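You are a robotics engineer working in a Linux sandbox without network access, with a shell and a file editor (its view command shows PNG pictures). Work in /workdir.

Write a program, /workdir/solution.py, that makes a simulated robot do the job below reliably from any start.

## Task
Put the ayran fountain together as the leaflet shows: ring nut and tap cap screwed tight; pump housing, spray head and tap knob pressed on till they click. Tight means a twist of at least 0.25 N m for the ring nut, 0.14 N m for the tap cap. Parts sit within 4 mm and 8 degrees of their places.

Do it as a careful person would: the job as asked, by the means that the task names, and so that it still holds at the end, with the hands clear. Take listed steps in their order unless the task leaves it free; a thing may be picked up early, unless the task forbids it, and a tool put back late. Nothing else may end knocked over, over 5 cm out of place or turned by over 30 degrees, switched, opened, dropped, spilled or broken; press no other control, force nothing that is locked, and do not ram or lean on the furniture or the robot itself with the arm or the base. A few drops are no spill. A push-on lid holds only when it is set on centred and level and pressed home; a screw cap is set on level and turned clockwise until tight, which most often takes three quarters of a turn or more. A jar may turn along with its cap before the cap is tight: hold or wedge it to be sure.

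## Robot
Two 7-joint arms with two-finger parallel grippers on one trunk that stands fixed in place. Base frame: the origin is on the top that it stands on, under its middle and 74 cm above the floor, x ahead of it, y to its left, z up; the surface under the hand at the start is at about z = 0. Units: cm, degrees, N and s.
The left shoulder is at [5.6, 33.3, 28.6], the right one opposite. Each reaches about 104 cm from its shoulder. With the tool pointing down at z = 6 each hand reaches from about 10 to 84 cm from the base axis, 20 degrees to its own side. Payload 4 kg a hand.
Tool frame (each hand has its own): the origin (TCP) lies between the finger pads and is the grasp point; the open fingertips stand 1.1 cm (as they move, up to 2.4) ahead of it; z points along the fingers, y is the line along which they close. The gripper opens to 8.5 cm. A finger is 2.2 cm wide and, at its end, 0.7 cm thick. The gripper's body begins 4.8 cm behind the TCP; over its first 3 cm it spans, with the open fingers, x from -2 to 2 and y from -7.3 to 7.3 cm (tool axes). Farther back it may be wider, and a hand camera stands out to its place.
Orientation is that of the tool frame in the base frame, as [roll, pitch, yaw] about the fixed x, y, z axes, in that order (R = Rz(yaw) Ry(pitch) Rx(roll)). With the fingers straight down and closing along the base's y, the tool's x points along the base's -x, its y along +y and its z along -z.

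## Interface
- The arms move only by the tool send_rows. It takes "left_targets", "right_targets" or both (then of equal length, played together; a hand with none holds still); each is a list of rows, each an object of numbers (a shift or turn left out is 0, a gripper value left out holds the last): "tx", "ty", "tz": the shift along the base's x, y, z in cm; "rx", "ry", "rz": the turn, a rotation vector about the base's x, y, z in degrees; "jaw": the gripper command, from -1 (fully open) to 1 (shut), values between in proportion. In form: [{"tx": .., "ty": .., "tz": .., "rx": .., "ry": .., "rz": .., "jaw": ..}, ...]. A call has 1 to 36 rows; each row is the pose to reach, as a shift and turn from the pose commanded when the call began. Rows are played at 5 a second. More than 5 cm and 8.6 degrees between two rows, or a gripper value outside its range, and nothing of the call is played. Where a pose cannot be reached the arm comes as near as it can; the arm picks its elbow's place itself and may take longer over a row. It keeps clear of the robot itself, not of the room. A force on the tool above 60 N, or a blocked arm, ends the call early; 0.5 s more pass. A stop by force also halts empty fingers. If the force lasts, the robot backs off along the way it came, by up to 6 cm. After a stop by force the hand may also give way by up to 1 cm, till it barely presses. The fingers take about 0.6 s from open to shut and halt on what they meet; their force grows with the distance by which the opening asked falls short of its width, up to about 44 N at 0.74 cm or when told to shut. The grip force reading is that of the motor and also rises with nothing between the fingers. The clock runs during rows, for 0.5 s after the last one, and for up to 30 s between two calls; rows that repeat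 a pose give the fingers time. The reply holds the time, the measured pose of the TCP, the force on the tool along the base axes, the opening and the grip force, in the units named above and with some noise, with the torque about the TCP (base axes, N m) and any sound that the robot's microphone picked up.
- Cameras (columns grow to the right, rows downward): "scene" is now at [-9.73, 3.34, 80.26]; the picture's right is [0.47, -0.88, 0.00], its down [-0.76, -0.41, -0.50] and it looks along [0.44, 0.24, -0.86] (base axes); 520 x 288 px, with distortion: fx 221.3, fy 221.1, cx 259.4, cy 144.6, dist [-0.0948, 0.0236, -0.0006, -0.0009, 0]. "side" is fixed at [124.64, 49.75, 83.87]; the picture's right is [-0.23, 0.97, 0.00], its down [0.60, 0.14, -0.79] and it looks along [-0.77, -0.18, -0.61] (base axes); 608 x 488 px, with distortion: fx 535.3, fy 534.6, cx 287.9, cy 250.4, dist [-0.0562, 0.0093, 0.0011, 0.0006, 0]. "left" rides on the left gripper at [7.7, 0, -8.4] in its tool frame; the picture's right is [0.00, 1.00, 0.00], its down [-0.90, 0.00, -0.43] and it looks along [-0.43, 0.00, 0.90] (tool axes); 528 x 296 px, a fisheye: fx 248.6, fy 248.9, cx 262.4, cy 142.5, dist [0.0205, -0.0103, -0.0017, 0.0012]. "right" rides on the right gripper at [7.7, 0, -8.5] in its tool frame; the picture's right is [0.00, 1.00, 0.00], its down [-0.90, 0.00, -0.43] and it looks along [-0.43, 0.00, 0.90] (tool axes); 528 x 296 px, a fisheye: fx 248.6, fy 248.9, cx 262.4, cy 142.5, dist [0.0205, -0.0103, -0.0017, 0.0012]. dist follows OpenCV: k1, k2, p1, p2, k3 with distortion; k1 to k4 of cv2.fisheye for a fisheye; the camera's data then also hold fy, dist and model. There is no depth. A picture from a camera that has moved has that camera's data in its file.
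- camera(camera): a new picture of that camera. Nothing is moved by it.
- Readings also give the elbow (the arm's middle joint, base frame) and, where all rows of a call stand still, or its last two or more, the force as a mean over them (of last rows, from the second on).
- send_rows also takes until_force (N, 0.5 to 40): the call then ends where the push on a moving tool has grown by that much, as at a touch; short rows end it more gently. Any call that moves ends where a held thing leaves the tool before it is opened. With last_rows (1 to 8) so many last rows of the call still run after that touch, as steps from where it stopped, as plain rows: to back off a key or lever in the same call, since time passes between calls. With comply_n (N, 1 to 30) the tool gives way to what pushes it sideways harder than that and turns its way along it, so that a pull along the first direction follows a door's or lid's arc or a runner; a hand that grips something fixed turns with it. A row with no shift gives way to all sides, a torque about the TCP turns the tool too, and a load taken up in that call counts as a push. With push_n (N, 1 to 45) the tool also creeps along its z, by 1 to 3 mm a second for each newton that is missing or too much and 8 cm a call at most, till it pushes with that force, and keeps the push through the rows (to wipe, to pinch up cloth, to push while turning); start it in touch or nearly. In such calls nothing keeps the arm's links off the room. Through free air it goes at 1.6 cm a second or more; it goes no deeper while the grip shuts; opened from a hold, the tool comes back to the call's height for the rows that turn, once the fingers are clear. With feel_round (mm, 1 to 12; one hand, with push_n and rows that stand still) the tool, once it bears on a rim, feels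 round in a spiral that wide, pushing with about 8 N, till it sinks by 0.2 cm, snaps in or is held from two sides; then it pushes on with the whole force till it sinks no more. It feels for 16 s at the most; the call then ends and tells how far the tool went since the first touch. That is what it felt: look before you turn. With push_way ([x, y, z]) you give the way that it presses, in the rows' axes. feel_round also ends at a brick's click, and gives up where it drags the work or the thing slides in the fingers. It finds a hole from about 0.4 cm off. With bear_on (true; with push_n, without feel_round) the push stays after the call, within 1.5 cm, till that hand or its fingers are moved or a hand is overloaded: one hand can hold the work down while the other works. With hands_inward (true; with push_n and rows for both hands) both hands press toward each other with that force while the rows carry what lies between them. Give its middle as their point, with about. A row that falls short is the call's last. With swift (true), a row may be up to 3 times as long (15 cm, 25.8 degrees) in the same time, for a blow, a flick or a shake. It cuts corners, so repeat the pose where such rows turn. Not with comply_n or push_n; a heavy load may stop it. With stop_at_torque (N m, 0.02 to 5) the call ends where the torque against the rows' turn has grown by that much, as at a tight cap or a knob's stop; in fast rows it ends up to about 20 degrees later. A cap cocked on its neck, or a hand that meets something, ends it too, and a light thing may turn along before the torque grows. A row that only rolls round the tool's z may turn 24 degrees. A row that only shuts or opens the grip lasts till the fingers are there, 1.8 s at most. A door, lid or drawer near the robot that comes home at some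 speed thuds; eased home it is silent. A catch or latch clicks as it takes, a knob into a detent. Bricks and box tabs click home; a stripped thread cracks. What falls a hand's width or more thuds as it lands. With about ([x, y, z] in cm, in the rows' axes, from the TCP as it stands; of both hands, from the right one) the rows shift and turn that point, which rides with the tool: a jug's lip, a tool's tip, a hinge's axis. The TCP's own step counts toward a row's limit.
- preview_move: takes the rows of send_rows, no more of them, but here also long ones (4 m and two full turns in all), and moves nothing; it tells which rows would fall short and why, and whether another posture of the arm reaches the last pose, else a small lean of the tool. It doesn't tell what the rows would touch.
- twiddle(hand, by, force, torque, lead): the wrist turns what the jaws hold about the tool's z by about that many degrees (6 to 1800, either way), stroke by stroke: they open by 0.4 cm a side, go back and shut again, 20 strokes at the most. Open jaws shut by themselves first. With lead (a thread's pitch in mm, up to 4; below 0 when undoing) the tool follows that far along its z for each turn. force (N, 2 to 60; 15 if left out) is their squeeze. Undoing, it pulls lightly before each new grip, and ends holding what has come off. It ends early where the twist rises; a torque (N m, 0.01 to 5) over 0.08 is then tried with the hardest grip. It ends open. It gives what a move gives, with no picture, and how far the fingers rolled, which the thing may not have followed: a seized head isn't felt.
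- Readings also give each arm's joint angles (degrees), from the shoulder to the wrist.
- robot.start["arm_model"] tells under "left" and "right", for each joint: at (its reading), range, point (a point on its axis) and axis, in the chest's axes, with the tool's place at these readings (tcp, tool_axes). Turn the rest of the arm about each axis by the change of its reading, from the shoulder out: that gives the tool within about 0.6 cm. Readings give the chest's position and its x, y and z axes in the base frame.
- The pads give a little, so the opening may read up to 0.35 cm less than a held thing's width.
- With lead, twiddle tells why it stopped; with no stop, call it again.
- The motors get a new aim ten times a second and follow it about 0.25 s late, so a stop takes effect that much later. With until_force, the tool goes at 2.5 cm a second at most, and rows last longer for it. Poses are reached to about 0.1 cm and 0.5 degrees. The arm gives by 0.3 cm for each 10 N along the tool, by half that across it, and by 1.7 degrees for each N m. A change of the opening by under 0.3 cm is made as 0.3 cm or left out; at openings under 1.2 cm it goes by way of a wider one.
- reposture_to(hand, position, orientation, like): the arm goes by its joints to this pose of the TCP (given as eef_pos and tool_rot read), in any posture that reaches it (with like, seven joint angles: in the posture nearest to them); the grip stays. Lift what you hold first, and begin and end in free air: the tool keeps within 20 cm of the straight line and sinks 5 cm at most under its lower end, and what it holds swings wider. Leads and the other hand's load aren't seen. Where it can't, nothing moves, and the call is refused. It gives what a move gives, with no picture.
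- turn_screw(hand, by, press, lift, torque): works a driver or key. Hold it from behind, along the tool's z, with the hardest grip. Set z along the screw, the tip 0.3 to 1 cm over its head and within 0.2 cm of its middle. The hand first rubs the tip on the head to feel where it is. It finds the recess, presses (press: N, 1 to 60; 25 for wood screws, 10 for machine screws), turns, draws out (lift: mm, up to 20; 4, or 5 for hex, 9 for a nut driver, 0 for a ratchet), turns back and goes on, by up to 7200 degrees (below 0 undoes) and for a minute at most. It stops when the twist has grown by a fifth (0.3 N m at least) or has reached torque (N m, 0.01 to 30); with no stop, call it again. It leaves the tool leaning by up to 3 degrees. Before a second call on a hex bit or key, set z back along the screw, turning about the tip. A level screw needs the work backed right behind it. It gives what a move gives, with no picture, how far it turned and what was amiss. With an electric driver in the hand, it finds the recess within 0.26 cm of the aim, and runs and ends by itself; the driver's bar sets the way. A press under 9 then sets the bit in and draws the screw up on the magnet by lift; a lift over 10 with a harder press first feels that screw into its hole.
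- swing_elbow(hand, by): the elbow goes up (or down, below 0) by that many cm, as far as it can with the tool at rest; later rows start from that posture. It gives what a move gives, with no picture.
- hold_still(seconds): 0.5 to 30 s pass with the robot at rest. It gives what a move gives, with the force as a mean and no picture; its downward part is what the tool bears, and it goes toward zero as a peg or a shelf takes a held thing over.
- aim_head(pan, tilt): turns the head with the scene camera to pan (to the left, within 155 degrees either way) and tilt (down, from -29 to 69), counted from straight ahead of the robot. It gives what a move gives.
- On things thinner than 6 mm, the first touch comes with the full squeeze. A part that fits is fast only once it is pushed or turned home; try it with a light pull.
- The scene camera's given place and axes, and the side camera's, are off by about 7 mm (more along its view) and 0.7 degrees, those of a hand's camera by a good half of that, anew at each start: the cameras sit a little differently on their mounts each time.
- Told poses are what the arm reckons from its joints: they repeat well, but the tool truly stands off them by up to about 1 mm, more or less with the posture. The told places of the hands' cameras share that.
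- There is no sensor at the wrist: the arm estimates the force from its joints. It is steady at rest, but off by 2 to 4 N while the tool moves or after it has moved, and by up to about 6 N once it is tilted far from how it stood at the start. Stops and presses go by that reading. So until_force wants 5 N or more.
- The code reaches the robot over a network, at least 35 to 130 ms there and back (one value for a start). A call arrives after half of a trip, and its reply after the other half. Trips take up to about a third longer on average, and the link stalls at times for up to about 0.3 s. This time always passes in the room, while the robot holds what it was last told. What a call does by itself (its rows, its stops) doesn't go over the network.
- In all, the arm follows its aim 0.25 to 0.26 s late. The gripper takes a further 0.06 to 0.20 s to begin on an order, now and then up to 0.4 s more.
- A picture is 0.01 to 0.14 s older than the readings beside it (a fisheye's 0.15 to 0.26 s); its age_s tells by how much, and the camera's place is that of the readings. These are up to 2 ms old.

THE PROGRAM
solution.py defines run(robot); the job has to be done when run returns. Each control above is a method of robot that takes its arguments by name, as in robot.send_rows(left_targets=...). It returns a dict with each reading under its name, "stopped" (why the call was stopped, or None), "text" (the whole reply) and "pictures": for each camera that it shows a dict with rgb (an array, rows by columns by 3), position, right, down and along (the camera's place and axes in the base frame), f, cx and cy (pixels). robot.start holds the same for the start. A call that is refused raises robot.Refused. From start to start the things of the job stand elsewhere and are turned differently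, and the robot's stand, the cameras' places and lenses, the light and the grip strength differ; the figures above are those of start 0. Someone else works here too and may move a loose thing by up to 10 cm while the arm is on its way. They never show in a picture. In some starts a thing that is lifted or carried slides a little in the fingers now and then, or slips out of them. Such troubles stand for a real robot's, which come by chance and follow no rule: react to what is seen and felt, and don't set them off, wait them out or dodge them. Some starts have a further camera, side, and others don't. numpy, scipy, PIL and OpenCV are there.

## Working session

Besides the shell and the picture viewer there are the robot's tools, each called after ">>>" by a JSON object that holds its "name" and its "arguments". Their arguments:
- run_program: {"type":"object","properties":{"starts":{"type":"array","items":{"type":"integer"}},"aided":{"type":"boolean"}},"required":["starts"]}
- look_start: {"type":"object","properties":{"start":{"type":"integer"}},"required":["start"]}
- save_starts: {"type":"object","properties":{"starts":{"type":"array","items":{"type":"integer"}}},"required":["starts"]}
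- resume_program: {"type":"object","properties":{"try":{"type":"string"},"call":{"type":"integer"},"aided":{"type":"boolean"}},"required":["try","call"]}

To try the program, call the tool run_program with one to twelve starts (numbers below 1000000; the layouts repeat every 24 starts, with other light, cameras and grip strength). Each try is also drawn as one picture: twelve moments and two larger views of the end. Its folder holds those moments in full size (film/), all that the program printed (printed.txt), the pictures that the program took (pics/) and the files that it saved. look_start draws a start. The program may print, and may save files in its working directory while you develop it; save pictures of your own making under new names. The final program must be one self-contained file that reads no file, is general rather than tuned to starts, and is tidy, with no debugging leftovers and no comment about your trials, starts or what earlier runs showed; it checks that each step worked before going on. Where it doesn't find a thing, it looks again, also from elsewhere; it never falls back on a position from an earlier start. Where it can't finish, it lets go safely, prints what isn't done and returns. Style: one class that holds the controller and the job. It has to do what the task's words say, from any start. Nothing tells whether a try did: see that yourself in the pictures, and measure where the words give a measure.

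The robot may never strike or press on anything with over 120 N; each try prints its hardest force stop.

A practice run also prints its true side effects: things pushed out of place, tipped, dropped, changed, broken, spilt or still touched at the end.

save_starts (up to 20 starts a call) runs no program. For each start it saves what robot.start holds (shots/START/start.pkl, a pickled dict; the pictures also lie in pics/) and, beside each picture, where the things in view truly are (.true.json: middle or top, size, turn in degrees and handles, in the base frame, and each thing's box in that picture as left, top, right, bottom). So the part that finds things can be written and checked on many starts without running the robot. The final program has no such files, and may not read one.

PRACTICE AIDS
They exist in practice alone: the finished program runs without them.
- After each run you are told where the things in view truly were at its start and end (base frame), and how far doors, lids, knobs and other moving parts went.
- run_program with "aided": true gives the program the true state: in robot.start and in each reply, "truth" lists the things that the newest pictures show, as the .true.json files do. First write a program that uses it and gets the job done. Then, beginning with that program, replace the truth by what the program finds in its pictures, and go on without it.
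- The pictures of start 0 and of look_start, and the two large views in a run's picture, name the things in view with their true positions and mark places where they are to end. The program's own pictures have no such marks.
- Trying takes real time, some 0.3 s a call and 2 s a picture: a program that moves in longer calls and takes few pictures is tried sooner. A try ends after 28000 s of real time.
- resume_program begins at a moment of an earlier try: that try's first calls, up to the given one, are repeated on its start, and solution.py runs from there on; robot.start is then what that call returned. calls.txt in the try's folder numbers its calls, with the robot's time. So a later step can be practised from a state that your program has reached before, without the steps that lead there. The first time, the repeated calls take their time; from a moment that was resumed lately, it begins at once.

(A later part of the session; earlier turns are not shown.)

>>> {"name": "run_program", "arguments": {"starts": [262,263,270,253,254,280,281,282,283,284], "aided": true}}

```text
start 262: the program ran to its end; ended at 1545 s after 684 calls; force stops 0; side effects: none; picture: runs/035_start262/film.png
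truly, at the start (base frame, cm): ayran fountain middle [31.4, 26.4, 9.4], turned 80.0 degrees; drip tray middle [47.7, 44.4, 1.1], turned 88.0 degrees; drip grid middle [49.1, 60.1, 1.0], turned 69.0 degrees; basin gasket middle [38.2, 44.6, 0.4], turned 99.0 degrees; copper basin middle [32.6, -5.6, 3.0], turned 69.0 degrees; impeller middle [39.2, 63.6, 0.9], turned 104.0 degrees; riser tube middle [29.5, 46.8, 5.8], turned 112.0 degrees; froth dish middle [24.8, 62.8, 1.7], turned 86.0 degrees; tap piston middle [27.4, 52.0, 4.6], turned 112.0 degrees; ring nut middle [39.3, 54.8, 0.8], turned 73.0 degrees; pump housing middle [38.7, 72.5, 2.6], turned 84.0 degrees; spray head middle [24.6, 74.0, 1.4], turned 85.0 degrees; tap cap middle [45.9, 69.9, 0.8], turned 79.0 degrees; tap knob middle [40.3, 80.6, 1.2], turned 77.0 degrees; leaflet middle [8.1, 62.4, 13.3], turned 90.0 degrees; drying block middle [28.5, 49.4, 1.4], turned 112.0 degrees
truly, at the end (base frame, cm): ayran fountain middle [31.4, 26.4, 9.4], turned 80.0 degrees; drip tray middle [41.5, 24.5, 2.3], turned 79.0 degrees; drip grid middle [41.5, 24.5, 3.6], turned 80.0 degrees; basin gasket middle [27.0, 27.2, 13.9], turned 40.0 degrees; copper basin middle [29.7, 26.8, 17.3], turned 80.0 degrees; impeller middle [27.0, 27.2, 17.8], turned 35.0 degrees; riser tube middle [27.0, 27.2, 24.6], turned 67.0 degrees; froth dish middle [27.0, 27.2, 25.1], turned 38.0 degrees; tap piston middle [41.6, 24.6, 19.0], turned 65.0 degrees; ring nut middle [26.9, 27.2, 15.5], turned 14.0 degrees; pump housing middle [26.9, 27.2, 18.9], turned 29.0 degrees; spray head middle [27.0, 27.2, 30.0], turned 46.0 degrees; tap cap middle [41.6, 24.6, 19.7], turned 15.0 degrees; tap knob middle [41.6, 24.6, 23.1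], turned 19.0 degrees; drying block middle [28.4, 49.4, 1.4], turned 112.0 degrees

start 263: the program ran to its end; ended at 1055 s after 430 calls; force stops 0; side effects: none; picture: runs/035_start263/film.png
truly, at the start (base frame, cm): ayran fountain middle [35.7, 27.5, 9.4], turned 91.0 degrees; drip tray middle [48.8, 46.0, 1.1], turned 92.0 degrees; drip grid middle [50.4, 57.3, 1.0], turned 100.0 degrees; basin gasket middle [40.8, 43.3, 0.4], turned 97.0 degrees; copper basin middle [36.1, -2.2, 3.0], turned 80.0 degrees; impeller middle [41.2, 64.7, 0.9], turned 79.0 degrees; riser tube middle [31.4, 41.8, 5.8], turned 93.0 degrees; froth dish middle [27.8, 60.6, 1.7], turned 76.0 degrees; tap piston middle [31.1, 47.4, 4.6], turned 93.0 degrees; ring nut middle [40.7, 53.9, 0.8], turned 81.0 degrees; pump housing middle [39.4, 76.0, 2.6], turned 109.0 degrees; spray head middle [27.9, 77.4, 1.4], turned 71.0 degrees; tap cap middle [47.6, 69.3, 0.8], turned 56.0 degrees; tap knob middle [50.0, 75.9, 1.2], turned 112.0 degrees; drying block middle [31.3, 44.6, 1.4], turned 93.0 degrees; leaflet middle [5.1, 66.4, 13.3], turned 74.0 degrees
truly, at the end (base frame, cm): ayran fountain middle [35.7, 27.5, 9.4], turned 91.0 degrees; drip tray middle [45.9, 27.6, 2.3], turned 91.0 degrees; drip grid middle [46.0, 27.6, 3.6], turned 91.0 degrees; basin gasket middle [31.2, 27.4, 13.9], turned 66.0 degrees; copper basin middle [33.9, 27.4, 17.3], turned 91.0 degrees; impeller middle [31.2, 27.4, 17.8], turned 18.0 degrees; riser tube middle [31.2, 27.5, 24.6], turned 46.0 degrees; froth dish middle [31.1, 27.4, 25.1], turned 20.0 degrees; tap piston middle [45.9, 27.6, 19.0], turned 30.0 degrees; ring nut middle [31.2, 27.4, 15.5], turned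 33.0 degrees; pump housing middle [31.2, 27.4, 18.9], turned 37.0 degrees; spray head middle [31.2, 27.5, 30.0], turned 27.0 degrees; tap cap middle [46.0, 27.6, 19.7], turned 27.0 degrees; tap knob middle [45.9, 27.6, 23.1], turned 51.0 degrees; drying block middle [31.3, 44.6, 1.4], turned 93.0 degrees

start 270: the program ran to its end; ended at 1146 s after 462 calls; force stops 0; side effects: none; picture: runs/035_start270/film.png
truly, at the start (base frame, cm): ayran fountain middle [30.9, 2.8, 9.4], turned 90.0 degrees; drip tray middle [39.5, 20.7, 1.1], turned 88.0 degrees; drip grid middle [40.4, 37.0, 1.0], turned 95.0 degrees; basin gasket middle [29.6, 23.6, 0.4], turned 81.0 degrees; copper basin middle [29.1, -24.4, 3.0], turned 84.0 degrees; impeller middle [22.1, 41.9, 0.9], turned 115.0 degrees; riser tube middle [6.3, 13.6, 5.8], turned 79.0 degrees; froth dish middle [17.6, 30.5, 1.7], turned 83.0 degrees; tap piston middle [7.3, 19.2, 4.6], turned 79.0 degrees; ring nut middle [29.5, 32.9, 0.8], turned 82.0 degrees; pump housing middle [21.6, 49.9, 2.6], turned 93.0 degrees; spray head middle [6.1, 41.9, 1.4], turned 116.0 degrees; tap cap middle [41.3, 49.7, 0.8], turned 80.0 degrees; tap knob middle [35.5, 55.3, 1.2], turned 72.0 degrees
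truly, at the end (base frame, cm): ayran fountain middle [30.9, 2.8, 9.4], turned 90.0 degrees; drip tray middle [41.1, 2.8, 2.3], turned 90.0 degrees; drip grid middle [41.0, 2.8, 3.6], turned 90.0 degrees; basin gasket middle [26.4, 2.7, 13.9], turned -39.0 degrees; copper basin middle [29.1, 2.9, 17.3], turned 90.0 degrees; impeller middle [26.4, 2.8, 17.8], turned 13.0 degrees; riser tube middle [26.4, 2.8, 24.6], turned 165.0 degrees; froth dish middle [26.5, 2.7, 25.1], turned -34.0 degrees; tap piston middle [41.2, 2.9, 19.0], turned 46.0 degrees; ring nut middle [26.4, 2.8, 15.5], turned 10.0 degrees; pump housing middle [26.4, 2.8, 18.9], turned -12.0 degrees; spray head middle [26.4, 2.8, 30.0], turned 95.0 degrees; tap cap middle [41.2, 2.9, 19.7], turned 16.0 degrees; tap knob middle [41.2, 2.9, 23.1], turned -1.0 degrees

start 253: the program ran to its end; ended at 1242 s after 503 calls; force stops 0; side effects: none; picture: runs/035_start253/film.png
truly, at the start (base frame, cm): ayran fountain middle [29.3, 26.2, 9.4], turned 76.0 degrees; drip tray middle [49.5, 45.4, 1.1], turned 84.0 degrees; drip grid middle [49.1, 58.2, 1.0], turned 91.0 degrees; basin gasket middle [39.0, 44.5, 0.4], turned 90.0 degrees; copper basin middle [39.9, -4.8, 3.0], turned 93.0 degrees; impeller middle [40.5, 60.2, 0.9], turned 112.0 degrees; riser tube middle [28.2, 46.3, 5.8], turned 121.0 degrees; froth dish middle [28.4, 62.6, 1.7], turned 78.0 degrees; tap piston middle [25.3, 51.1, 4.6], turned 121.0 degrees; ring nut middle [40.4, 52.3, 0.8], turned 87.0 degrees; pump housing middle [35.6, 73.2, 2.6], turned 114.0 degrees; spray head middle [24.9, 74.9, 1.4], turned 72.0 degrees; tap cap middle [47.9, 69.8, 0.8], turned 73.0 degrees; tap knob middle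 [48.4, 76.6, 1.2], turned 114.0 degrees; drying block middle [26.7, 48.7, 1.4], turned 121.0 degrees
truly, at the end (base frame, cm): ayran fountain middle [29.3, 26.2, 9.4], turned 76.0 degrees; drip tray middle [39.4, 23.7, 2.3], turned 76.0 degrees; drip grid middle [39.3, 23.7, 3.6], turned 76.0 degrees; basin gasket middle [25.0, 27.2, 13.9], turned 61.0 degrees; copper basin middle [27.5, 26.6, 17.3], turned 76.0 degrees; impeller middle [25.0, 27.3, 17.8], turned 63.0 degrees; riser tube middle [25.0, 27.3, 24.6], turned 62.0 degrees; froth dish middle [24.9, 27.2, 25.1], turned 9.0 degrees; tap piston middle [39.2, 23.8, 19.0], turned 61.0 degrees; ring nut middle [24.9, 27.2, 15.5], turned 19.0 degrees; pump housing middle [24.9, 27.2, 18.9], turned 41.0 degrees; spray head middle [25.0, 27.3, 30.0], turned -108.0 degrees; tap cap middle [39.3, 23.8, 19.7], turned 26.0 degrees; tap knob middle [39.2, 23.8, 23.1], turned 56.0 degrees; drying block middle [26.7, 48.7, 1.4], turned 121.0 degrees

start 254: the program ran to its end; ended at 1106 s after 461 calls; force stops 0; side effects: none; picture: runs/035_start254/film.png
truly, at the start (base frame, cm): ayran fountain middle [31.4, 26.8, 9.4], turned 91.0 degrees; drip tray middle [48.5, 44.2, 1.1], turned 82.0 degrees; drip grid middle [50.8, 57.9, 1.0], turned 78.0 degrees; basin gasket middle [36.9, 43.1, 0.4], turned 93.0 degrees; copper basin middle [27.5, 0.1, 3.0], turned 83.0 degrees; impeller middle [37.9, 63.5, 0.9], turned 116.0 degrees; riser tube middle [26.5, 44.5, 5.8], turned 91.0 degrees; froth dish middle [28.6, 59.9, 1.7], turned 99.0 degrees; tap piston middle [26.4, 50.1, 4.6], turned 91.0 degrees; ring nut middle [39.4, 52.8, 0.8], turned 114.0 degrees; pump housing middle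 [39.1, 74.4, 2.6], turned 116.0 degrees; spray head middle [26.7, 72.2, 1.4], turned 84.0 degrees; tap cap middle [50.0, 66.4, 0.8], turned 102.0 degrees; tap knob middle [38.5, 81.1, 1.2], turned 71.0 degrees; drying block middle [26.5, 47.3, 1.4], turned 91.0 degrees; leaflet middle [5.5, 64.8, 13.3], turned 88.0 degrees
truly, at the end (base frame, cm): ayran fountain middle [31.4, 26.7, 9.4], turned 91.0 degrees; drip tray middle [41.7, 26.9, 2.3], turned 91.0 degrees; drip grid middle [41.8, 26.9, 3.6], turned 92.0 degrees; basin gasket middle [27.0, 26.6, 13.9], turned -12.0 degrees; copper basin middle [29.7, 26.7, 17.3], turned 91.0 degrees; impeller middle [27.0, 26.6, 17.8], turned 61.0 degrees; riser tube middle [26.9, 26.6, 24.6], turned -44.0 degrees; froth dish middle [26.9, 26.6, 25.1], turned 28.0 degrees; tap piston middle [41.7, 26.9, 19.0], turned 46.0 degrees; ring nut middle [26.9, 26.6, 15.5], turned 65.0 degrees; pump housing middle [26.9, 26.6, 18.9], turned 91.0 degrees; spray head middle [26.9, 26.6, 30.0], turned 18.0 degrees; tap cap middle [41.8, 26.9, 19.7], turned 74.0 degrees; tap knob middle [41.7, 26.9, 23.1], turned 0.0 degrees; drying block middle [26.5, 47.2, 1.4], turned 91.0 degrees

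start 280: the program ran to its end; ended at 1508 s after 643 calls; force stops 0; side effects: none; picture: runs/035_start280/film.png
truly, at the start (base frame, cm): ayran fountain middle [32.6, 24.8, 9.4], turned 89.0 degrees; drip tray middle [49.3, 43.6, 1.1], turned 98.0 degrees; drip grid middle [46.4, 57.0, 1.0], turned 80.0 degrees; basin gasket middle [38.7, 41.8, 0.4], turned 89.0 degrees; copper basin middle [30.6, -3.3, 3.0], turned 75.0 degrees; impeller middle [42.1, 65.2, 0.9], turned 102.0 degrees; riser tube middle [28.6, 47.1, 5.8], turned 103.0 degrees; froth dish middle [28.5, 63.3, 1.7], turned 90.0 degrees; tap piston middle [27.3, 52.5, 4.6], turned 103.0 degrees; ring nut middle [38.1, 53.3, 0.8], turned 90.0 degrees; pump housing middle [40.1, 75.6, 2.6], turned 71.0 degrees; spray head middle [32.7, 77.5, 1.4], turned 82.0 degrees; tap cap middle [52.6, 68.3, 0.8], turned 77.0 degrees; tap knob middle [47.8, 78.7, 1.2], turned 87.0 degrees; drying block middle [28.0, 49.8, 1.4], turned 103.0 degrees
truly, at the end (base frame, cm): ayran fountain middle [32.6, 24.8, 9.4], turned 89.0 degrees; drip tray middle [42.9, 24.7, 2.3], turned 90.0 degrees; drip grid middle [43.0, 24.7, 3.6], turned 90.0 degrees; basin gasket middle [28.2, 24.8, 13.9], turned 27.0 degrees; copper basin middle [30.9, 24.8, 17.3], turned 89.0 degrees; impeller middle [28.1, 24.9, 17.8], turned 45.0 degrees; riser tube middle [28.2, 24.9, 24.6], turned 44.0 degrees; froth dish middle [28.1, 24.9, 25.1], turned 16.0 degrees; tap piston middle [43.0, 24.6, 19.0], turned 44.0 degrees; ring nut middle [28.1, 24.9, 15.5], turned 40.0 degrees; pump housing middle [28.1, 24.9, 18.9], turned 7.0 degrees; spray head middle [28.2, 24.9, 30.0], turned -101.0 degrees;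 tap cap middle [43.0, 24.6, 19.7], turned 31.0 degrees; tap knob middle [43.0, 24.6, 23.1], turned 27.0 degrees; drying block middle [27.9, 49.8, 1.4], turned 103.0 degrees

start 281: the program ran to its end; ended at 1022 s after 425 calls; force stops 0; side effects: none; picture: runs/035_start281/film.png
truly, at the start (base frame, cm): ayran fountain middle [38.6, 24.7, 9.4], turned 89.0 degrees; drip tray middle [50.2, 47.0, 1.1], turned 91.0 degrees; drip grid middle [50.8, 60.1, 1.0], turned 91.0 degrees; basin gasket middle [37.7, 44.5, 0.4], turned 78.0 degrees; copper basin middle [32.0, -1.8, 3.0], turned 81.0 degrees; impeller middle [38.5, 62.4, 0.9], turned 83.0 degrees; riser tube middle [26.3, 44.8, 5.8], turned 116.0 degrees; froth dish middle [28.5, 61.8, 1.7], turned 85.0 degrees; tap piston middle [23.9, 49.8, 4.6], turned 116.0 degrees; ring nut middle [39.5, 55.5, 0.8], turned 84.0 degrees; pump housing middle [38.9, 71.2, 2.6], turned 75.0 degrees; spray head middle [30.0, 77.4, 1.4], turned 111.0 degrees; tap cap middle [52.4, 68.3, 0.8], turned 110.0 degrees; tap knob middle [49.8, 73.9, 1.2], turned 105.0 degrees; drying block middle [25.1, 47.3, 1.4], turned 116.0 degrees
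truly, at the end (base frame, cm): ayran fountain middle [38.6, 24.7, 9.4], turned 89.0 degrees; drip tray middle [49.0, 24.4, 2.3], turned 89.0 degrees; drip grid middle [48.9, 24.3, 3.6], turned 89.0 degrees; basin gasket middle [34.2, 24.8, 13.9], turned 18.0 degrees; copper basin middle [36.9, 24.7, 17.3], turned 89.0 degrees; impeller middle [34.2, 24.7, 17.8], turned 27.0 degrees; riser tube middle [34.2, 24.8, 24.6], turned 89.0 degrees; froth dish middle [34.2, 24.8, 25.1], turned 23.0 degrees; tap piston middle [49.0, 24.5, 19.0], turned 59.0 degrees; ring nut middle [34.1, 24.8, 15.5], turned -6.0 degrees; pump housing middle [34.1, 24.8, 18.9], turned 10.0 degrees; spray head middle [34.2, 24.8, 30.0], turned 35.0 degrees; tap cap middle [49.0, 24.5, 19.7], turned 18.0 degrees; tap knob middle [49.0, 24.5, 23.1], turned 44.0 degrees

start 282: the program ran to its end; ended at 1484 s after 640 calls; force stops 1, the hardest at 60 N; side effects: none; picture: runs/035_start282/film.png
truly, at the start (base frame, cm): ayran fountain middle [36.2, 25.3, 9.4], turned 97.0 degrees; drip tray middle [49.4, 44.2, 1.1], turned 83.0 degrees; drip grid middle [49.0, 58.3, 1.0], turned 102.0 degrees; basin gasket middle [40.0, 47.6, 0.4], turned 111.0 degrees; copper basin middle [33.4, -6.0, 3.0], turned 74.0 degrees; impeller middle [38.3, 65.0, 0.9], turned 64.0 degrees; riser tube middle [31.2, 44.0, 5.8], turned 96.0 degrees; froth dish middle [29.3, 60.7, 1.7], turned 87.0 degrees; tap piston middle [30.6, 49.5, 4.6], turned 96.0 degrees; ring nut middle [39.8, 56.0, 0.8], turned 89.0 degrees; pump housing middle [40.5, 74.0, 2.6], turned 99.0 degrees; spray head middle [31.7, 75.4, 1.4], turned 60.0 degrees; tap cap middle [51.1, 67.1, 0.8], turned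 107.0 degrees; tap knob middle [50.4, 73.4, 1.2], turned 96.0 degrees; drying block middle [30.9, 46.7, 1.4], turned 96.0 degrees
truly, at the end (base frame, cm): ayran fountain middle [36.2, 25.3, 9.4], turned 97.0 degrees; drip tray middle [46.5, 26.5, 2.3], turned 98.0 degrees; drip grid middle [46.4, 26.6, 3.6], turned 98.0 degrees; basin gasket middle [31.8, 24.8, 13.9], turned 76.0 degrees; copper basin middle [34.4, 25.1, 17.3], turned 97.0 degrees; impeller middle [31.8, 24.7, 17.8], turned -3.0 degrees; riser tube middle [31.8, 24.8, 24.6], turned 28.0 degrees; froth dish middle [31.7, 24.8, 25.1], turned 22.0 degrees; tap piston middle [46.4, 26.6, 19.0], turned 52.0 degrees; ring nut middle [31.8, 24.8, 15.5], turned 37.0 degrees; pump housing middle [31.8, 24.8, 19.0], turned 36.0 degrees; spray head middle [31.8, 24.8, 30.0], turned 24.0 degrees; tap cap middle [46.4, 26.6, 19.7], turned 56.0 degrees; tap knob middle [46.5, 26.6, 23.1], turned 39.0 degrees; drying block middle [30.9, 46.7, 1.4], turned 96.0 degrees

start 283: the program ran to its end; ended at 1146 s after 457 calls; force stops 0; side effects: none; picture: runs/035_start283/film.png
truly, at the start (base frame, cm): ayran fountain middle [32.9, 26.3, 9.4], turned 77.0 degrees; drip tray middle [49.7, 46.1, 1.1], turned 82.0 degrees; drip grid middle [49.3, 56.8, 1.0], turned 92.0 degrees; basin gasket middle [40.1, 44.9, 0.4], turned 108.0 degrees; copper basin middle [38.5, -2.6, 3.0], turned 90.0 degrees; impeller middle [38.7, 62.0, 0.9], turned 93.0 degrees; riser tube middle [27.9, 43.6, 5.8], turned 76.0 degrees; froth dish middle [26.4, 64.1, 1.7], turned 89.0 degrees; tap piston middle [29.3, 49.0, 4.6], turned 76.0 degrees; ring nut middle [38.2, 54.0, 0.8], turned 77.0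 degrees; pump housing middle [35.9, 71.2, 2.6], turned 101.0 degrees; spray head middle [23.5, 73.9, 1.4], turned 102.0 degrees; tap cap middle [47.0, 67.6, 0.8], turned 79.0 degrees; tap knob middle [50.8, 74.6, 1.2], turned 113.0 degrees; leaflet middle [7.1, 68.0, 13.3], turned 85.0 degrees; drying block middle [28.6, 46.3, 1.4], turned 76.0 degrees
truly, at the end (base frame, cm): ayran fountain middle [32.9, 26.4, 9.4], turned 77.0 degrees; drip tray middle [42.9, 24.1, 2.3], turned 77.0 degrees; drip grid middle [43.1, 24.2, 3.6], turned 77.0 degrees; basin gasket middle [28.6, 27.3, 13.9], turned 87.0 degrees; copper basin middle [31.2, 26.8, 17.3], turned 77.0 degrees; impeller middle [28.6, 27.4, 17.8], turned 24.0 degrees; riser tube middle [28.6, 27.4, 24.6], turned -72.0 degrees; froth dish middle [28.6, 27.4, 25.1], turned 19.0 degrees; tap piston middle [42.9, 24.1, 19.0], turned 17.0 degrees; ring nut middle [28.6, 27.4, 15.5], turned 5.0 degrees; pump housing middle [28.6, 27.4, 18.9], turned 32.0 degrees; spray head middle [28.6, 27.4, 30.0], turned 49.0 degrees; tap cap middle [42.9, 24.0, 19.7], turned 6.0 degrees; tap knob middle [42.9, 24.1, 23.1], turned 60.0 degrees; drying block middle [28.6, 46.3, 1.4], turned 76.0 degrees

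start 284: the program ran to its end; ended at 1064 s after 435 calls; force stops 0; side effects: none; picture: runs/035_start284/film.png
truly, at the start (base frame, cm): ayran fountain middle [32.6, 25.5, 9.4], turned 79.0 degrees; drip tray middle [47.7, 45.1, 1.1], turned 76.0 degrees; drip grid middle [49.6, 56.6, 1.0], turned 73.0 degrees; basin gasket middle [34.4, 42.5, 0.4], turned 97.0 degrees; copper basin middle [32.4, -5.4, 3.0], turned 68.0 degrees; impeller middle [37.9, 64.2, 0.9], turned 101.0 degrees; riser tube middle [23.8, 43.1, 5.8], turned 109.0 degrees; froth dish middle [28.2, 59.0, 1.7], turned 97.0 degrees; tap piston middle [22.0, 48.4, 4.6], turned 109.0 degrees; ring nut middle [38.1, 55.8, 0.8], turned 85.0 degrees; pump housing middle [31.7, 71.8, 2.6], turned 97.0 degrees; spray head middle [23.5, 72.1, 1.4], turned 97.0 degrees; tap cap middle [48.0, 67.8, 0.8], turned 110.0 degrees; tap knob middle [45.2, 74.6, 1.2], turned 114.0 degrees; drying block middle [22.9, 45.8, 1.4], turned 109.0 degrees
truly, at the end (base frame, cm): ayran fountain middle [32.6, 25.5, 9.4], turned 79.0 degrees; drip tray middle [42.6, 23.5, 2.3], turned 79.0 degrees; drip grid middle [42.7, 23.4, 3.6], turned 79.0 degrees; basin gasket middle [28.2, 26.3, 13.9], turned -32.0 degrees; copper basin middle [30.8, 25.8, 17.3], turned 79.0 degrees; impeller middle [28.2, 26.3, 17.8], turned 42.0 degrees; riser tube middle [28.1, 26.3, 24.6], turned 64.0 degrees; froth dish middle [28.1, 26.3, 25.1], turned 41.0 degrees; tap piston middle [42.6, 23.5, 19.0], turned 108.0 degrees; ring nut middle [28.2, 26.3, 15.5], turned 32.0 degrees; pump housing middle [28.2, 26.3, 18.9], turned 26.0 degrees; spray head middle [28.1, 26.3, 30.0], turned 26.0 degrees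; tap cap middle [42.6, 23.5, 19.7], turned 41.0 degrees; tap knob middle [42.6, 23.5, 23.1], turned 58.0 degrees; drying block middle [22.9, 45.8, 1.4], turned 108.0 degrees
```

```bash
cd /workdir && cp -r src tmp/src_v5 && N=14 python dev/dig.py 035 | cut -c1-190
```

```text
035_start253 END 1242.2 503 last knob ok snaps 3 tight 2
    [61] sighted fountain p20 sup 0.56 shift [0.21 0.11] err [0.16 0.08 0. ] yaw 0.2
    [84] sighted fountain p28 sup 0.64 shift [0.28 0.03] err [ 0.23 -0. 0. ] yaw 0.3
    [108] hover gasket p37 w 0.65 belief [ 0.08 -2.63 -2.5 ] true [ 0.1 -2.6 -2.7] tilt 2 to seat [ 0. 0.01 -0.15] to axis [-0.03 0.01]
    [311] send_rows stopped: stopped in row 9 (left hand): the held thing left the tool; the commanded pose is now the measured one | heard thud
    [312] SAY head: it slipped out of the fingers | widths 0.0 5.0 hand [ 31. 63.3 23.2 -152.9 0.3 -0.5] true (array([27.1, 73.5, -1.2]), -32.0, 50)
    [338] gripped head p95 w 3.97 belief [ 0.85 -0.01 -2.64] true [-1.09 -0.04 -4.32] tilt 57
    [340] lifted head p96 w 3.97 belief [ 0.85 -0.01 -2.64] true [-1.14 -0.01 -4.34] tilt 57
    [434] sighted piston p114 sup 0.59 shift [0.23 0.03] err [0.06 0.12 0. ] tilt 2
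    [454] feel cap 20.08
    [455] send_rows stopped: stopped in row 2 (left hand): it sank and bears again, or is held from two sides; the commanded pose is now the measured one | heard None
035_start254 END 1106.3 461 last knob ok snaps 3 tight 2
    [105] hover gasket p37 w 0.64 belief [-0.09 -2.52 -2.49] true [-0.09 -2.62 -2.68] tilt 2 to seat [ 0.1 0.1 -0.15] to axis [ 0.1 -0.02]
    [144] hover basin p46 w 4.0 belief [-11.93 0.05 -5.67] true [-11.94 0. -6.34] tilt 1 to seat [ 0.1 0.05 -0.7 ] to axis [ 0.1 -0.07]
    [229] send_rows stopped: stopped in row 10 (left hand): the held thing left the tool; the commanded pose is now the measured one | heard thud
    [230] SAY housing: it slipped out of the fingers | widths 0.0 5.04 hand [ 41.1 59.1 24.8 -144.9 0.4 -0.1] true (array([45.3, 68.8, 0. ]), 28.0, 4)
    [410] feel cap 20.08
    [411] send_rows stopped: stopped in row 2 (left hand): it sank and bears again, or is held from two sides; the commanded pose is now the measured one | heard None
    [446] hover knob p121 w 2.31 belief [-0.03 -0.1 -2.87] true [-0.05 -0.05 -2.39] tilt 1 to seat [-0.01 -0.06 0.45] to axis [15. 0.18]
    [449] feel knob 22.51991497361975
    [450] send_rows stopped: stopped in row 2 (left hand): it sank and bears again, or is held from two sides; the commanded pose is now the measured one | heard None
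035_start262 END 1544.8 684 last knob ok snaps 3 tight 2
    [57] sighted fountain p20 sup 0.58 shift [0.19 0.05] err [0.16 0.07 0. ] yaw -0.6
    [59] hover tray p21 w 0.29 belief [-0.43 -4.4 -4.11] true [-0.53 -4.42 -4.62] tilt 3 to seat [ 0.01 0.01 -0.5 ] to axis [14.53 -2.68]
    [104] hover gasket p37 w 0.64 belief [-0.01 -2.66 -2.51] true [ 0.01 -2.56 -2.73] tilt 2 to seat [ 0.04 -0. -0.15] to axis [0.03 0.02]
    [152] send_rows stopped: stopped in row 7 (right hand): the held thing left the tool; the commanded pose is now the measured one | heard None
    [153] SAY basin: it slipped out of the fingers | widths 3.96 0.0 hand [ 34.2 6.5 7.5 -110.8 1. -0.2] true (array([30.07933285, -4.33240654, -0.5 ]), -21.0, 5)
    [227] hover nut p65 w 5.81 belief [ 0.09 -0.02 -2.36] true [ 0.09 -0.01 -2.03] tilt 0 to seat [ 0.04 -0. 0.35] to axis [0.03 0.02]
    [340] hover dish p93 w 2.53 belief [ 0.03 -0.07 -3.77] true [ 0.11 -0.07 -4.38] tilt 0 to seat [-0.1 0.04 -0.65] to axis [-0.17 0.12]
    [344] feel dish 23.960015342134923
    [345] MOVED riser tube [26.9, 27.2, 24.6] [27.2, 27.4, 24.8] 2
    [345] send_rows stopped: None | heard pop
    [348] SAY dish: it would not go on | widths 2.53 4.99 hand [ 26.9 27.3 35. -190.8 0.4 0.1] true (array([26.9, 27.4, 30.6]), -55.0, 2)
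    [351] hover dish p96 w 2.53 belief [ 0.03 -0.07 -3.77] true [ 0.02 -0.06 -4.45] tilt 2 to seat [ 0.01 -0.02 -0.7 ] to axis [-2.17 35.62]
    [353] feel dish 0.4200000000000008
    [386] send_rows stopped: stopped in row 5 (left hand): the held thing left the tool; the commanded pose is now the measured one | heard None
035_start263 END 1055.2 430 last knob ok snaps 3 tight 2
    [104] hover gasket p37 w 0.65 belief [ 0.09 2.62 -2.52] true [ 0.07 2.59 -2.77] tilt 2 to seat [ 0.14 0.06 -0.25] to axis [-0. -0.02]
    [263] hover riser p75 w 1.61 stance [ 31.9 28. 33.3 -134.1 -20.1 0. ] belief [-2.68 -0.01 -9.97] true [-2.87 -0. -9.85] tilt 0 to seat [0.29 0.11 0.05] to axis [0.2 0.08] F [-2.2, 1.5, 0
    [381] feel cap 20.099946679918197
    [382] send_rows stopped: stopped in row 2 (left hand): it sank and bears again, or is held from two sides; the commanded pose is now the measured one | heard None
035_start270 END 1146.3 462 last knob ok snaps 3 tight 2
    [30] found fountain [26.1 3.3] err [-0.33 0.54 0. ] yaw -0.6
    [48] sighted tray p15 sup 0.72 shift [0.1 0.21] err [ 0.21 -0.12 0. ] yaw 0.6
    [75] sighted grid p24 sup 0.81 shift [ 0.1 -0. ] err [ 0.28 -0.04 0. ] yaw 0.1
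    [82] hover grid p27 w 0.41 belief [-0.5 3.84 -3.78] true [-0.46 3.82 -4.01] tilt 2 to seat [-0.12 0.06 -0.2 ] to axis [17.7 0. ]
    [86] hover grid p29 w 0.41 belief [-0.5 3.84 -3.78] true [-0.43 3.82 -4. ] tilt 2 to seat [-0.12 0.07 -0.2 ] to axis [14.7 0. ]
    [158] hover basin p49 w 3.97 belief [-11.91 -0.01 -5.69] true [-11.72 -0.04 -6.07] tilt 1 to seat [ 0.02 0.23 -0.4 ] to axis [0. 0.1]
    [312] sighted basin p86 sup 0.73 shift [-0.04 -0.15] err [-0.02 -0.3 0. ] yaw 0.9
    [370] sighted basin p100 sup 0.76 shift [ 0.03 -0.15] err [ 0.04 -0.3 0. ] yaw 0.9
    [392] sighted piston p101 sup 0.89 shift [ 0.22 -0.12] err [ 0.13 -0.21 -0. ] tilt 2
    [413] feel cap 20.089883360061176
    [414] send_rows stopped: stopped in row 2 (left hand): it sank and bears again, or is held from two sides; the commanded pose is now the measured one | heard None
    [449] hover knob p113 w 2.35 belief [ 0.03 -0.02 -2.85] true [ 0.2 -0.03 -2.2 ] tilt 0 to seat [-0.03 0.11 0.65] to axis [15. 0.]
035_start280 END 1508.1 643 last knob ok snaps 3 tight 2
    [52] sighted tray p16 sup 0.58 shift [ 0. -0.1] err [ 0.12 -0.04 0. ] yaw -0.7
    [61] sighted fountain p20 sup 0.57 shift [0.18 0.08] err [0.27 0.11 0. ] yaw 0.2
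    [214] feel impeller 18.549962763872887
    [235] send_rows stopped: stopped in row 5 (left hand): the held thing left the tool; the commanded pose is now the measured one | heard thud
    [236] SAY housing: it slipped out of the fingers | widths 0.0 5.02 hand [ 40.4 74.3 22.9 -129.7 0.2 0.1] true (array([39., 53., 0.]), -30.0, 11)
    [361] send_rows stopped: stopped in row 4 (left hand): the held thing left the tool; the commanded pose is now the measured one | heard thud
    [362] SAY head: it slipped out of the fingers | widths 0.0 5.02 hand [ 32.8 77.4 19.4 -119.4 0.4 0.2] true (array([26.7, 67.4, -0.8]), -12.0, 43)
    [392] send_rows stopped: stopped in row 4 (left hand): the held thing left the tool; the commanded pose is now the measured one | heard None
    [393] SAY head: it slipped out of the fingers | widths 0.0 5.02 hand [ 25.7 65.9 18.4 -174.4 -0.3 -0.1] true (array([21.4, 62.3, -0.4]), -137.0, 77)
    [413] gripped head p116 w 3.95 belief [-0.86 0.01 -2.57] true [ 0.07 0.09 -4.61] tilt 56
    [415] lifted head p117 w 3.95 belief [-0.86 0.01 -2.57] true [-0. 0.01 -4.66] tilt 56
    [419] hover head p118 w 3.95 belief [-0.86 0.01 -2.57] true [-0.79 -0.05 -4.26] tilt 39 to seat [-0.33 -0.44 -1.61] to axis [ 0.5 38.52]
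    [448] gripped head p124 w 3.91 belief [-1.15 0.03 -2.34] true [ 0.42 -0.07 -4.5 ] tilt 57
    [450] lifted head p125 w 3.91 belief [-1.15 0.03 -2.34] true [ 0.4 -0.07 -4.57] tilt 57
035_start281 END 1021.9 425 last knob ok snaps 3 tight 2
    [28] found fountain [33.5 24.9] err [-0.58 0.09 0. ] yaw 0.1
    [106] hover gasket p37 w 0.64 belief [ 0.03 -2.47 -2.48] true [-0.01 -2.5 -2.75] tilt 2 to seat [ 0.02 0.07 -0.25] to axis [-0. 0.02]
    [334] sighted head p91 sup 0.87 shift [-0.07 -0.03] err [-0.21 -0.02 -0. ]
    [414] sighted basin p111 sup 0.62 shift [-0.1 0.01] err [-0.21 -0.03 -0. ] yaw 0.6
035_start282 END 1484.4 640 last knob ok snaps 3 tight 2
    [59] sighted fountain p20 sup 0.49 shift [ 0.21 -0.1 ] err [ 0.09 -0.1 0. ] yaw -0.0
    [86] feel grid 3.3838466806026544
    [87] send_rows stopped: stopped in row 2 (left hand): it sank and bears again, or is held from two sides; the commanded pose is now the measured one | heard None
    [108] hover gasket p37 w 0.64 belief [ 0.07 -2.5 -2.53] true [ 0.04 -2.54 -2.84] tilt 2 to seat [ 0.06 0.03 -0.35] to axis [-0.03 0.05]
    [164] sighted nut p50 sup 0.79 shift [ 0.02 -0.04] err [-0.21 -0.05 0. ]
    [203] send_rows stopped: stopped in row 1 (left hand): the force on the tool passed its limit at 60 N (the readings are from after the stop); the commanded pose is now the measured one |
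    [229] send_rows stopped: stopped in row 6 (left hand): the held thing left the tool; the commanded pose is now the measured one | heard None
    [230] SAY housing: it slipped out of the fingers | widths 0.0 4.99 hand [ 40.4 74. 8.6 -126.6 0.4 0. ] true (array([39.9, 74.8, 0. ]), 13.0, 0)
    [260] sighted housing p74 sup 0.04 shift [-0.4 -1.76] err [ 2.29 7.35 -0. ]
    [332] sighted riser p93 sup 0.65 shift [-0.09 0.1 ] err [-0.23 0.16 -0.05]
    [350] hover dish p98 w 2.53 belief [ 0.02 0.11 -3.69] true [-0.03 0.07 -4.03] tilt 1 to seat [ 0.13 -0.06 -0.35] to axis [-0.03 0.05]
    [354] feel dish 23.680240383133768
    [355] send_rows stopped: stopped in row 2 (left hand): it sank and bears again, or is held from two sides; the commanded pose is now the measured one | heard None
    [376] send_rows stopped: stopped in row 4 (left hand): the held thing left the tool; the commanded pose is now the measured one | heard None
035_start283 END 1146.1 457 last knob ok snaps 3 tight 2
    [30] found fountain [28. 27.3] err [-0.54 0.04 0. ] yaw 1.0
    [59] sighted fountain p20 sup 0.60 shift [0.21 0.03] err [0.23 0.16 0. ] yaw 0.1
    [73] sighted grid p24 sup 0.05 shift [-0.08 -1.06] err [-3.59 3.25 0. ] yaw 8.4
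    [74] SAY grid: it is not between the fingers | widths 1.8 8.52 hand [ 50.5 53.1 3.6 -177.1 -25.1 -0.2] true (array([52.8, 52.6, 0. ]), 2.0, 0)
    [139] hover gasket p46 w 0.65 belief [ 0.01 -2.64 -2.49] true [-0.01 -2.53 -2.63] tilt 2 to seat [-0.03 -0.16 -0.15] to axis [-0.02 -0.01]
    [189] hover basin p55 w 3.96 belief [11.9 0.01 -5.63] true [11.81 0.09 -5.97] tilt 0 to seat [ 0.04 0.15 -0.4 ] to axis [0.05 0.3 ]
    [192] feel basin 16.126481540420077
035_start284 END 1064.2 435 last knob ok snaps 3 tight 2
    [59] sighted fountain p20 sup 0.55 shift [0.2 0.02] err [ 0.17 -0.05 0. ] yaw -0.2
    [82] sighted fountain p28 sup 0.67 shift [ 0.27 -0.02] err [ 0.24 -0.1 0. ] yaw -0.1
    [112] hover gasket p37 w 0.63 belief [-0.08 -2.53 -2.56] true [-0.04 -2.52 -2.81] tilt 2 to seat [ 0.03 0.02 -0.25] to axis [ 0.02 -0.06]
    [153] sighted basin p43 sup 0.82 shift [-0.06 -0.11] err [-0.07 -0.21 0. ] yaw -0.2
    [224] feel impeller 18.49011520001182
    [225] send_rows stopped: stopped in row 2 (left hand): it sank and bears again, or is held from two sides; the commanded pose is now the measured one | heard None
```

```bash
cd /workdir && f(){ awk -v a=$2 -v b=$3 '{ if (match($0,/^\[[0-9]+\]/)) n=substr($0,2,RLENGTH-2)+0; if (n>=a && n<=b) print }' runs/$1/log.txt | grep -v -E 'travel|  lie|cand' | sed 's/  */ /g; s/the commanded pose is now the measured one//; s/stance \[[^]]*\]//' | cut -c1-190; }; echo 262; f 035_start262 318 480; echo 282; f 035_start282 180 210
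```

```text
262
[318] sighted basin p87 sup 0.78 shift [-0.02 0.03] err [ 0.04 -0.03 -0. ] yaw -0.0
[319] set riser 19.35 true (array([26.9, 27.2, 19.4]), -40.0, 0)
[323] pressed riser 7 -0.04 0.48
[326] sighted riser p88 sup 0.73 shift [-0.06 0.01] err [-0. 0.06 -0.05]
[326] ==== dish t=798.3
[326] plan dish [0. 0.9 0.6 0.5 2.5] [0. 0. 0.]
[328] sighted dish p89 sup 0.85 shift [-0.07 0.01] err [-0.01 0.02 0. ]
[332] sighted dish p90 sup 0.82 shift [0.01 0.01] err [-0.01 0.03 0. ]
[333] gripped dish p91 w 2.53  belief [ 0.03 -0.07 -3.77] true [ 0.03 -0.04 -3.77] tilt 0 F [-1.3, 0.4, -0.5]
[335] lifted dish p92 w 2.53  belief [ 0.03 -0.07 -3.77] true [ 0.07 -0.08 -3.77] tilt 0 F [0.2, 0.4, 0.0]
[340] hover dish p93 w 2.53  belief [ 0.03 -0.07 -3.77] true [ 0.11 -0.07 -4.38] tilt 0 to seat [-0.1 0.04 -0.65] to axis [-0.17 0.12] F [-1.6, -0.6, -0.9]
[342] sighted basin p94 sup 0.68 shift [-0.03 0.04] err [ 0.03 -0.02 -0. ] yaw -0.3
[344] feel dish 23.960015342134923
[345] MOVED riser tube [26.9, 27.2, 24.6] [27.2, 27.4, 24.8] 2
[345] send_rows stopped: None | heard pop
[346] set dish 23.95 true (array([27.2, 27.4, 23.3]), -55.0, 2)
[348] SAY dish: it would not go on | widths 2.53 4.99 hand [ 26.9 27.3 35. -190.8 0.4 0.1] true (array([26.9, 27.4, 30.6]), -55.0, 2)
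[351] hover dish p96 w 2.53  belief [ 0.03 -0.07 -3.77] true [ 0.02 -0.06 -4.45] tilt 2 to seat [ 0.01 -0.02 -0.7 ] to axis [-2.17 35.62] F [0.3, 0.1, -1.1]
[353] feel dish 0.4200000000000008
[355] set dish 0.11 true (array([25.1, 63.3, 0. ]), -3.0, 0)
[357] ==== dish t=884.7
[359] sighted basin p97 sup 0.75 shift [-0.05 -0.01] err [ 0.02 -0.08 -0. ] yaw -0.3
[373] inspected dish p101 support 0.86 tilt 0 at [25.2 63.32 -0. ] true [25.1, 63.3, 1.7] 0
[373] plan dish [0. 0.9 0.6 0.5 2.1] [0. 0. 0.]
[377] sighted dish p102 sup 0.87 shift [-0.01 0.01] err [0.09 0.02 0. ]
[381] sighted dish p103 sup 0.81 shift [-0.01 -0.05] err [ 0.08 -0.02 0. ]
[382] gripped dish p104 w 2.53  belief [-0. 0.03 -3.7 ] true [ 0.08 -0.01 -3.7 ] tilt 0 F [-0.9, -0.4, -0.2]
[384] lifted dish p105 w 2.53  belief [-0. 0.03 -3.7 ] true [ 0.01 -0.03 -3.73] tilt 0 F [-1.2, -1.5, -1.9]
[386] send_rows stopped: stopped in row 5 (left hand): the held thing left the tool;  | heard None
[387] SAY dish: it slipped out of the fingers | widths 0.0 4.99 hand [ 25.2 63.3 11.7 -135.3 0.1 -0.2] true (array([25. , 63.2, 0. ]), 1.0, 0)
[389] ==== dish t=932.0
[393] sighted basin p107 sup 0.74 shift [-0.02 0.01] err [ 0.04 -0.06 -0. ] yaw -0.2
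[409] inspected dish p111 support 0.05 tilt 0 at [24.3 61.42 0. ] true [33.0, 60.9, 1.7] 0
[452] inspected dish p122 support 0.87 tilt 0 at [33.03 60.91 0. ] true [33.0, 60.9, 1.7] 0
[452] plan dish [0. 0.9 0.6 0.5 1.2] [0. 0. 0.]
[456] sighted dish p123 sup 0.86 shift [-0.02 -0. ] err [0.01 0.01 0. ]
[460] sighted dish p124 sup 0.83 shift [-0.01 -0.02] err [ 0. -0.01 0. ]
[461] gripped dish p125 w 2.53  belief [ 0.03 0.01 -3.71] true [ 0.11 -0.06 -3.71] tilt 0 F [-2.0, 0.1, -0.9]
[463] lifted dish p126 w 2.53  belief [ 0.03 0.01 -3.71] true [ 0.08 -0.04 -3.69] tilt 0 F [-0.8, -0.8, -1.9]
[470] hover dish p127 w 2.53  belief [ 0.03 0.01 -3.71] true [ 0.06 0.02 -3.68] tilt 0 to seat [0. 0.04 0.05] to axis [-0.07 0.12] F [-1.7, -0.3, -1.3]
[472] sighted basin p128 sup 0.73 shift [-0.02 0.02] err [ 0.04 -0.04 -0. ] yaw -0.3
[474] set dish 23.47 true (array([26.9, 27.3, 23.5]), -54.0, 0)
[478] pressed dish 7 0.15 2.05
282
[184] twiddle nut None 720.0 6 [ 31.69 24.81 17.45 -210.2 -0.4 0.5 ]
[186] twiddle nut None 720.0 6 [ 31.73 24.8 17.32 -209.8 0.1 0.2 ]
[188] twiddle nut None 720.0 6 [ 31.73 24.76 17.19 -210.2 0.5 0. ]
[190] twiddle stopped: the twist at the wrist rose to the torque asked for | heard None
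[190] twiddle nut the twist at the wrist rose to the torque asked for 1.0 2 [ 31.65 24.83 17.17 -220. 0.2 -0.1 ]
[193] pressed nut 7 -0.06 4.99
[196] sighted nut p56 sup 0.84 shift [-0.04 0.03] err [-0.2 -0. -0. ]
[196] ==== impeller t=550.9
[196] plan impeller [5.1 9.3 6.7 6.6 9.5] [0. 0. 0.]
[198] sighted impeller p57 sup 0.88 shift [-0.01 -0.08] err [-0.17 -0.03 0. ]
[202] sighted impeller p58 sup 0.77 shift [ 0.03 -0.02] err [-0.14 -0.05 0. ]
[203] send_rows stopped: stopped in row 1 (left hand): the force on the tool passed its limit at 60 N (the readings are from after the stop);  | heard None
[203] gripped impeller p59 w 3.68  belief [-0.03 0.08 -2.52] true [-0.17 0.03 -2.52] tilt 0 F [2.4, 0.3, 2.3]
[205] lifted impeller p60 w 3.68  belief [-0.03 0.08 -2.52] true [-0.19 -0.01 -2.55] tilt 0 F [2.8, 0.9, -1.8]
[210] hover impeller p61 w 3.68  belief [-0.03 0.08 -2.52] true [-0.2 -0.03 -2.54] tilt 0 to seat [0.16 0.03 0. ] to axis [0.07 0.05] F [2.1, 1.3, 1.9]
```

```bash
cd /workdir && grep -h -E 'gripped (impeller|gasket|cap|nut) ' runs/035*/log.txt runs/028*/log.txt | sed 's/  */ /g; s/\[ /[/g' | awk '{print}' | sed -E 's/^\[[0-9]+\] gripped //; s/p[0-9]+ //; s/belief \[[^]]*\] //; s/tilt 0 //' | sort | awk '$1=="impeller" || NR%4==0' | cut -c1-130; sed -n '198,205p' runs/035_start282/calls.txt | cut -c1-250
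```

```text
cap w 3.2 stance [51. 67.1 2.7 -118.5 -0.2 0.3] true [-0.05 0.09 -2.68] F [1.9, 2.3, 0.2]
cap w 3.23 stance [46. 69.8 2.7 -139.7 0. -0.4] true [0.07 -0.11 -2.72] tilt 1 F [-2.7, -1.2, 0.9]
cap w 3.24 stance [47.8 70. 2.7 -135. 0.4 0.2] true [0.21 -0.09 -2.74] F [-0.9, -0.3, -1.0]
cap w 3.27 stance [47.8 69.8 2.7 -134.8 0.4 0. ] true [-0.08 0.06 -2.66] F [-0.8, -2.2, 1.0]
cap w 3.28 stance [47.7 63. 2.7 -140.5 0. -0.4] true [0.03 -0.03 -2.74] tilt 1 F [-1.2, 0.2, 0.0]
cap w 3.29 stance [49.5 61.1 2.7 -150.3 -0.1 0.1] true [0.02 0.02 -2.66] tilt 1 F [-1.6, 0.1, 0.9]
gasket w 0.64 stance [39.3 42.4 2.6 -105. 0.3 0.1] true [-0.08 -2.49 -2.58] F [-0.8, -0.1, -0.5]
gasket w 0.64 stance [40.3 42.4 2.6 -135.2 -0.3 -0.1] true [0.09 -2.6 -2.58] F [2.0, 0.8, 0.3]
gasket w 0.65 stance [38.7 44.3 2.7 -180.3 -0. -0. ] true [0.03 2.59 -2.7 ] F [0.2, 0.0, -2.7]
gasket w 0.65 stance [40.1 39.6 2.7 -148.3 0.3 0.2] true [0.03 -2.64 -2.67] F [-0.9, -0.6, -1.3]
gasket w 0.65 stance [40.7 42.5 2.6 -165.3 0.3 0.1] true [0.05 -2.58 -2.64] F [-3.3, -0.6, -0.7]
impeller w 3.34 stance [42.3 65.2 2.7 -141.5 0.3 -0. ] true [0.04 -0.12 -2.72] F [-1.2, 0.4, 3.3]
impeller w 3.35 stance [40.2 62.8 2.7 -134.9 -0. -0. ] true [0.01 -0.15 -2.74] F [-0.4, 1.6, 0.1]
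impeller w 3.56 stance [22.5 42.3 2.7 -134.7 -12.2 0.3] true [-0.05 -0.02 -2.73] F [1.4, 2.1, 4.7]
impeller w 3.63 stance [39.2 63.6 2.5 -121.8 -0.2 -0.2] true [-0. -0.02 -2.51] F [-0.8, -0.1, 1.6]
impeller w 3.65 stance [22.6 42.2 2.6 -138.7 -12.1 -0.1] true [-0.05 -0.03 -2.69] F [-0.9, -0.9, 0.0]
impeller w 3.67 stance [38.5 62.4 2.5 -135.1 0.2 0. ] true [-0.08 -0.06 -2.5 ] F [-0.1, -0.4, 2.2]
impeller w 3.67 stance [40.4 60.3 2.4 -144.9 -0. -0.2] true [-0.01 0. -2.43] F [0.8, -3.2, -0.1]
impeller w 3.68 stance [37.8 63.4 2.4 -138.9 0. -0.1] true [-0.14 -0.05 -2.42] F [-0.1, 0.7, 0.9]
impeller w 3.68 stance [38.1 65. 2.5 -135.8 0. -0.4] true [-0.17 0.03 -2.52] F [2.4, 0.3, 2.3]
impeller w 3.68 stance [38.4 62.3 2.4 -140. -0.1 -0. ] true [-0.14 0.02 -2.4 ] F [-0.5, 1.5, -1.2]
impeller w 3.69 stance [37.8 64.2 2.5 -119.9 0.1 -0. ] true [0.07 -0.01 -2.52] F [1.0, 0.1, 2.1]
impeller w 3.71 stance [38.3 65. 2.4 -135.2 -0.1 -0.2] true [-0.17 0.01 -2.37] F [1.3, -1.3, 0.3]
impeller w 3.72 stance [37.9 63.4 2.5 -134.9 -0. -0. ] true [-0.13 0. -2.52] F [-0.4, 1.1, 2.5]
impeller w 3.72 stance [38.4 61.3 2.5 -135. -0. -0.1] true [0.03 -0.04 -2.53] F [1.4, 0.1, 2.3]
impeller w 3.72 stance [41.2 64.7 2.6 -134.3 0.1 0. ] true [-0.1 -0.06 -2.55] F [-0.7, 1.8, 3.3]
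impeller w 3.73 stance [38.8 61.9 2.4 -135.3 0. -0.1] true [-0.04 0.03 -2.45] F [-4.4, -2.5, 0.4]
impeller w 3.76 stance [43. 66.5 2.5 -90.1 0. -0. ] true [-0.02 -0.05 -2.5 ] F [1.1, -0.1, 5.4]
impeller w 3.77 stance [38. 64.1 2.4 -133.5 -0. 0.2] true [-0.01 -0.04 -2.42] F [0.0, 3.4, 0.1]
impeller w 3.77 stance [38.8 61.9 2.4 -123.1 0. 0. ] true [-0.03 0.04 -2.44] F [3.8, 1.1, 0.4]
impeller w 3.81 stance [42.2 65.1 2.5 -134.7 -0.3 0.2] true [-0.13 -0.06 -2.47] F [0.7, 1.5, -0.5]
nut w 5.81 stance [29.8 32.9 2.4 -175. -8. -0. ] true [0.01 -0. -2.43] F [-0.9, -0.1, -2.1]
nut w 5.83 stance [38.2 54. 2.3 -131.9 0.4 0.2] true [-0.05 -0. -2.33] F [1.5, -0.9, -0.6]
nut w 5.84 stance [39.4 52.7 2.4 -149.8 0. -0.1] true [0.01 0.01 -2.37] F [-0.2, 0.7, -0.6]
nut w 5.88 stance [39.4 52.7 2.2 -156.9 0. 0.5] true [-0.08 -0.08 -2.25] F [0.1, 0.9, -0.3]
nut w 5.89 stance [39.6 55.9 2.2 -157.5 -0.3 -0.4] true [-0.2 0.03 -2.23] F [1.2, 0.0, 1.2]
198 556.7 s camera
199 558.4 s send_rows
200 560.1 s send_rows
201 561.3 s send_rows
202 561.4 s camera
203 562.5 s send_rows
204 562.6 s camera
205 564.5 s send_rows
```

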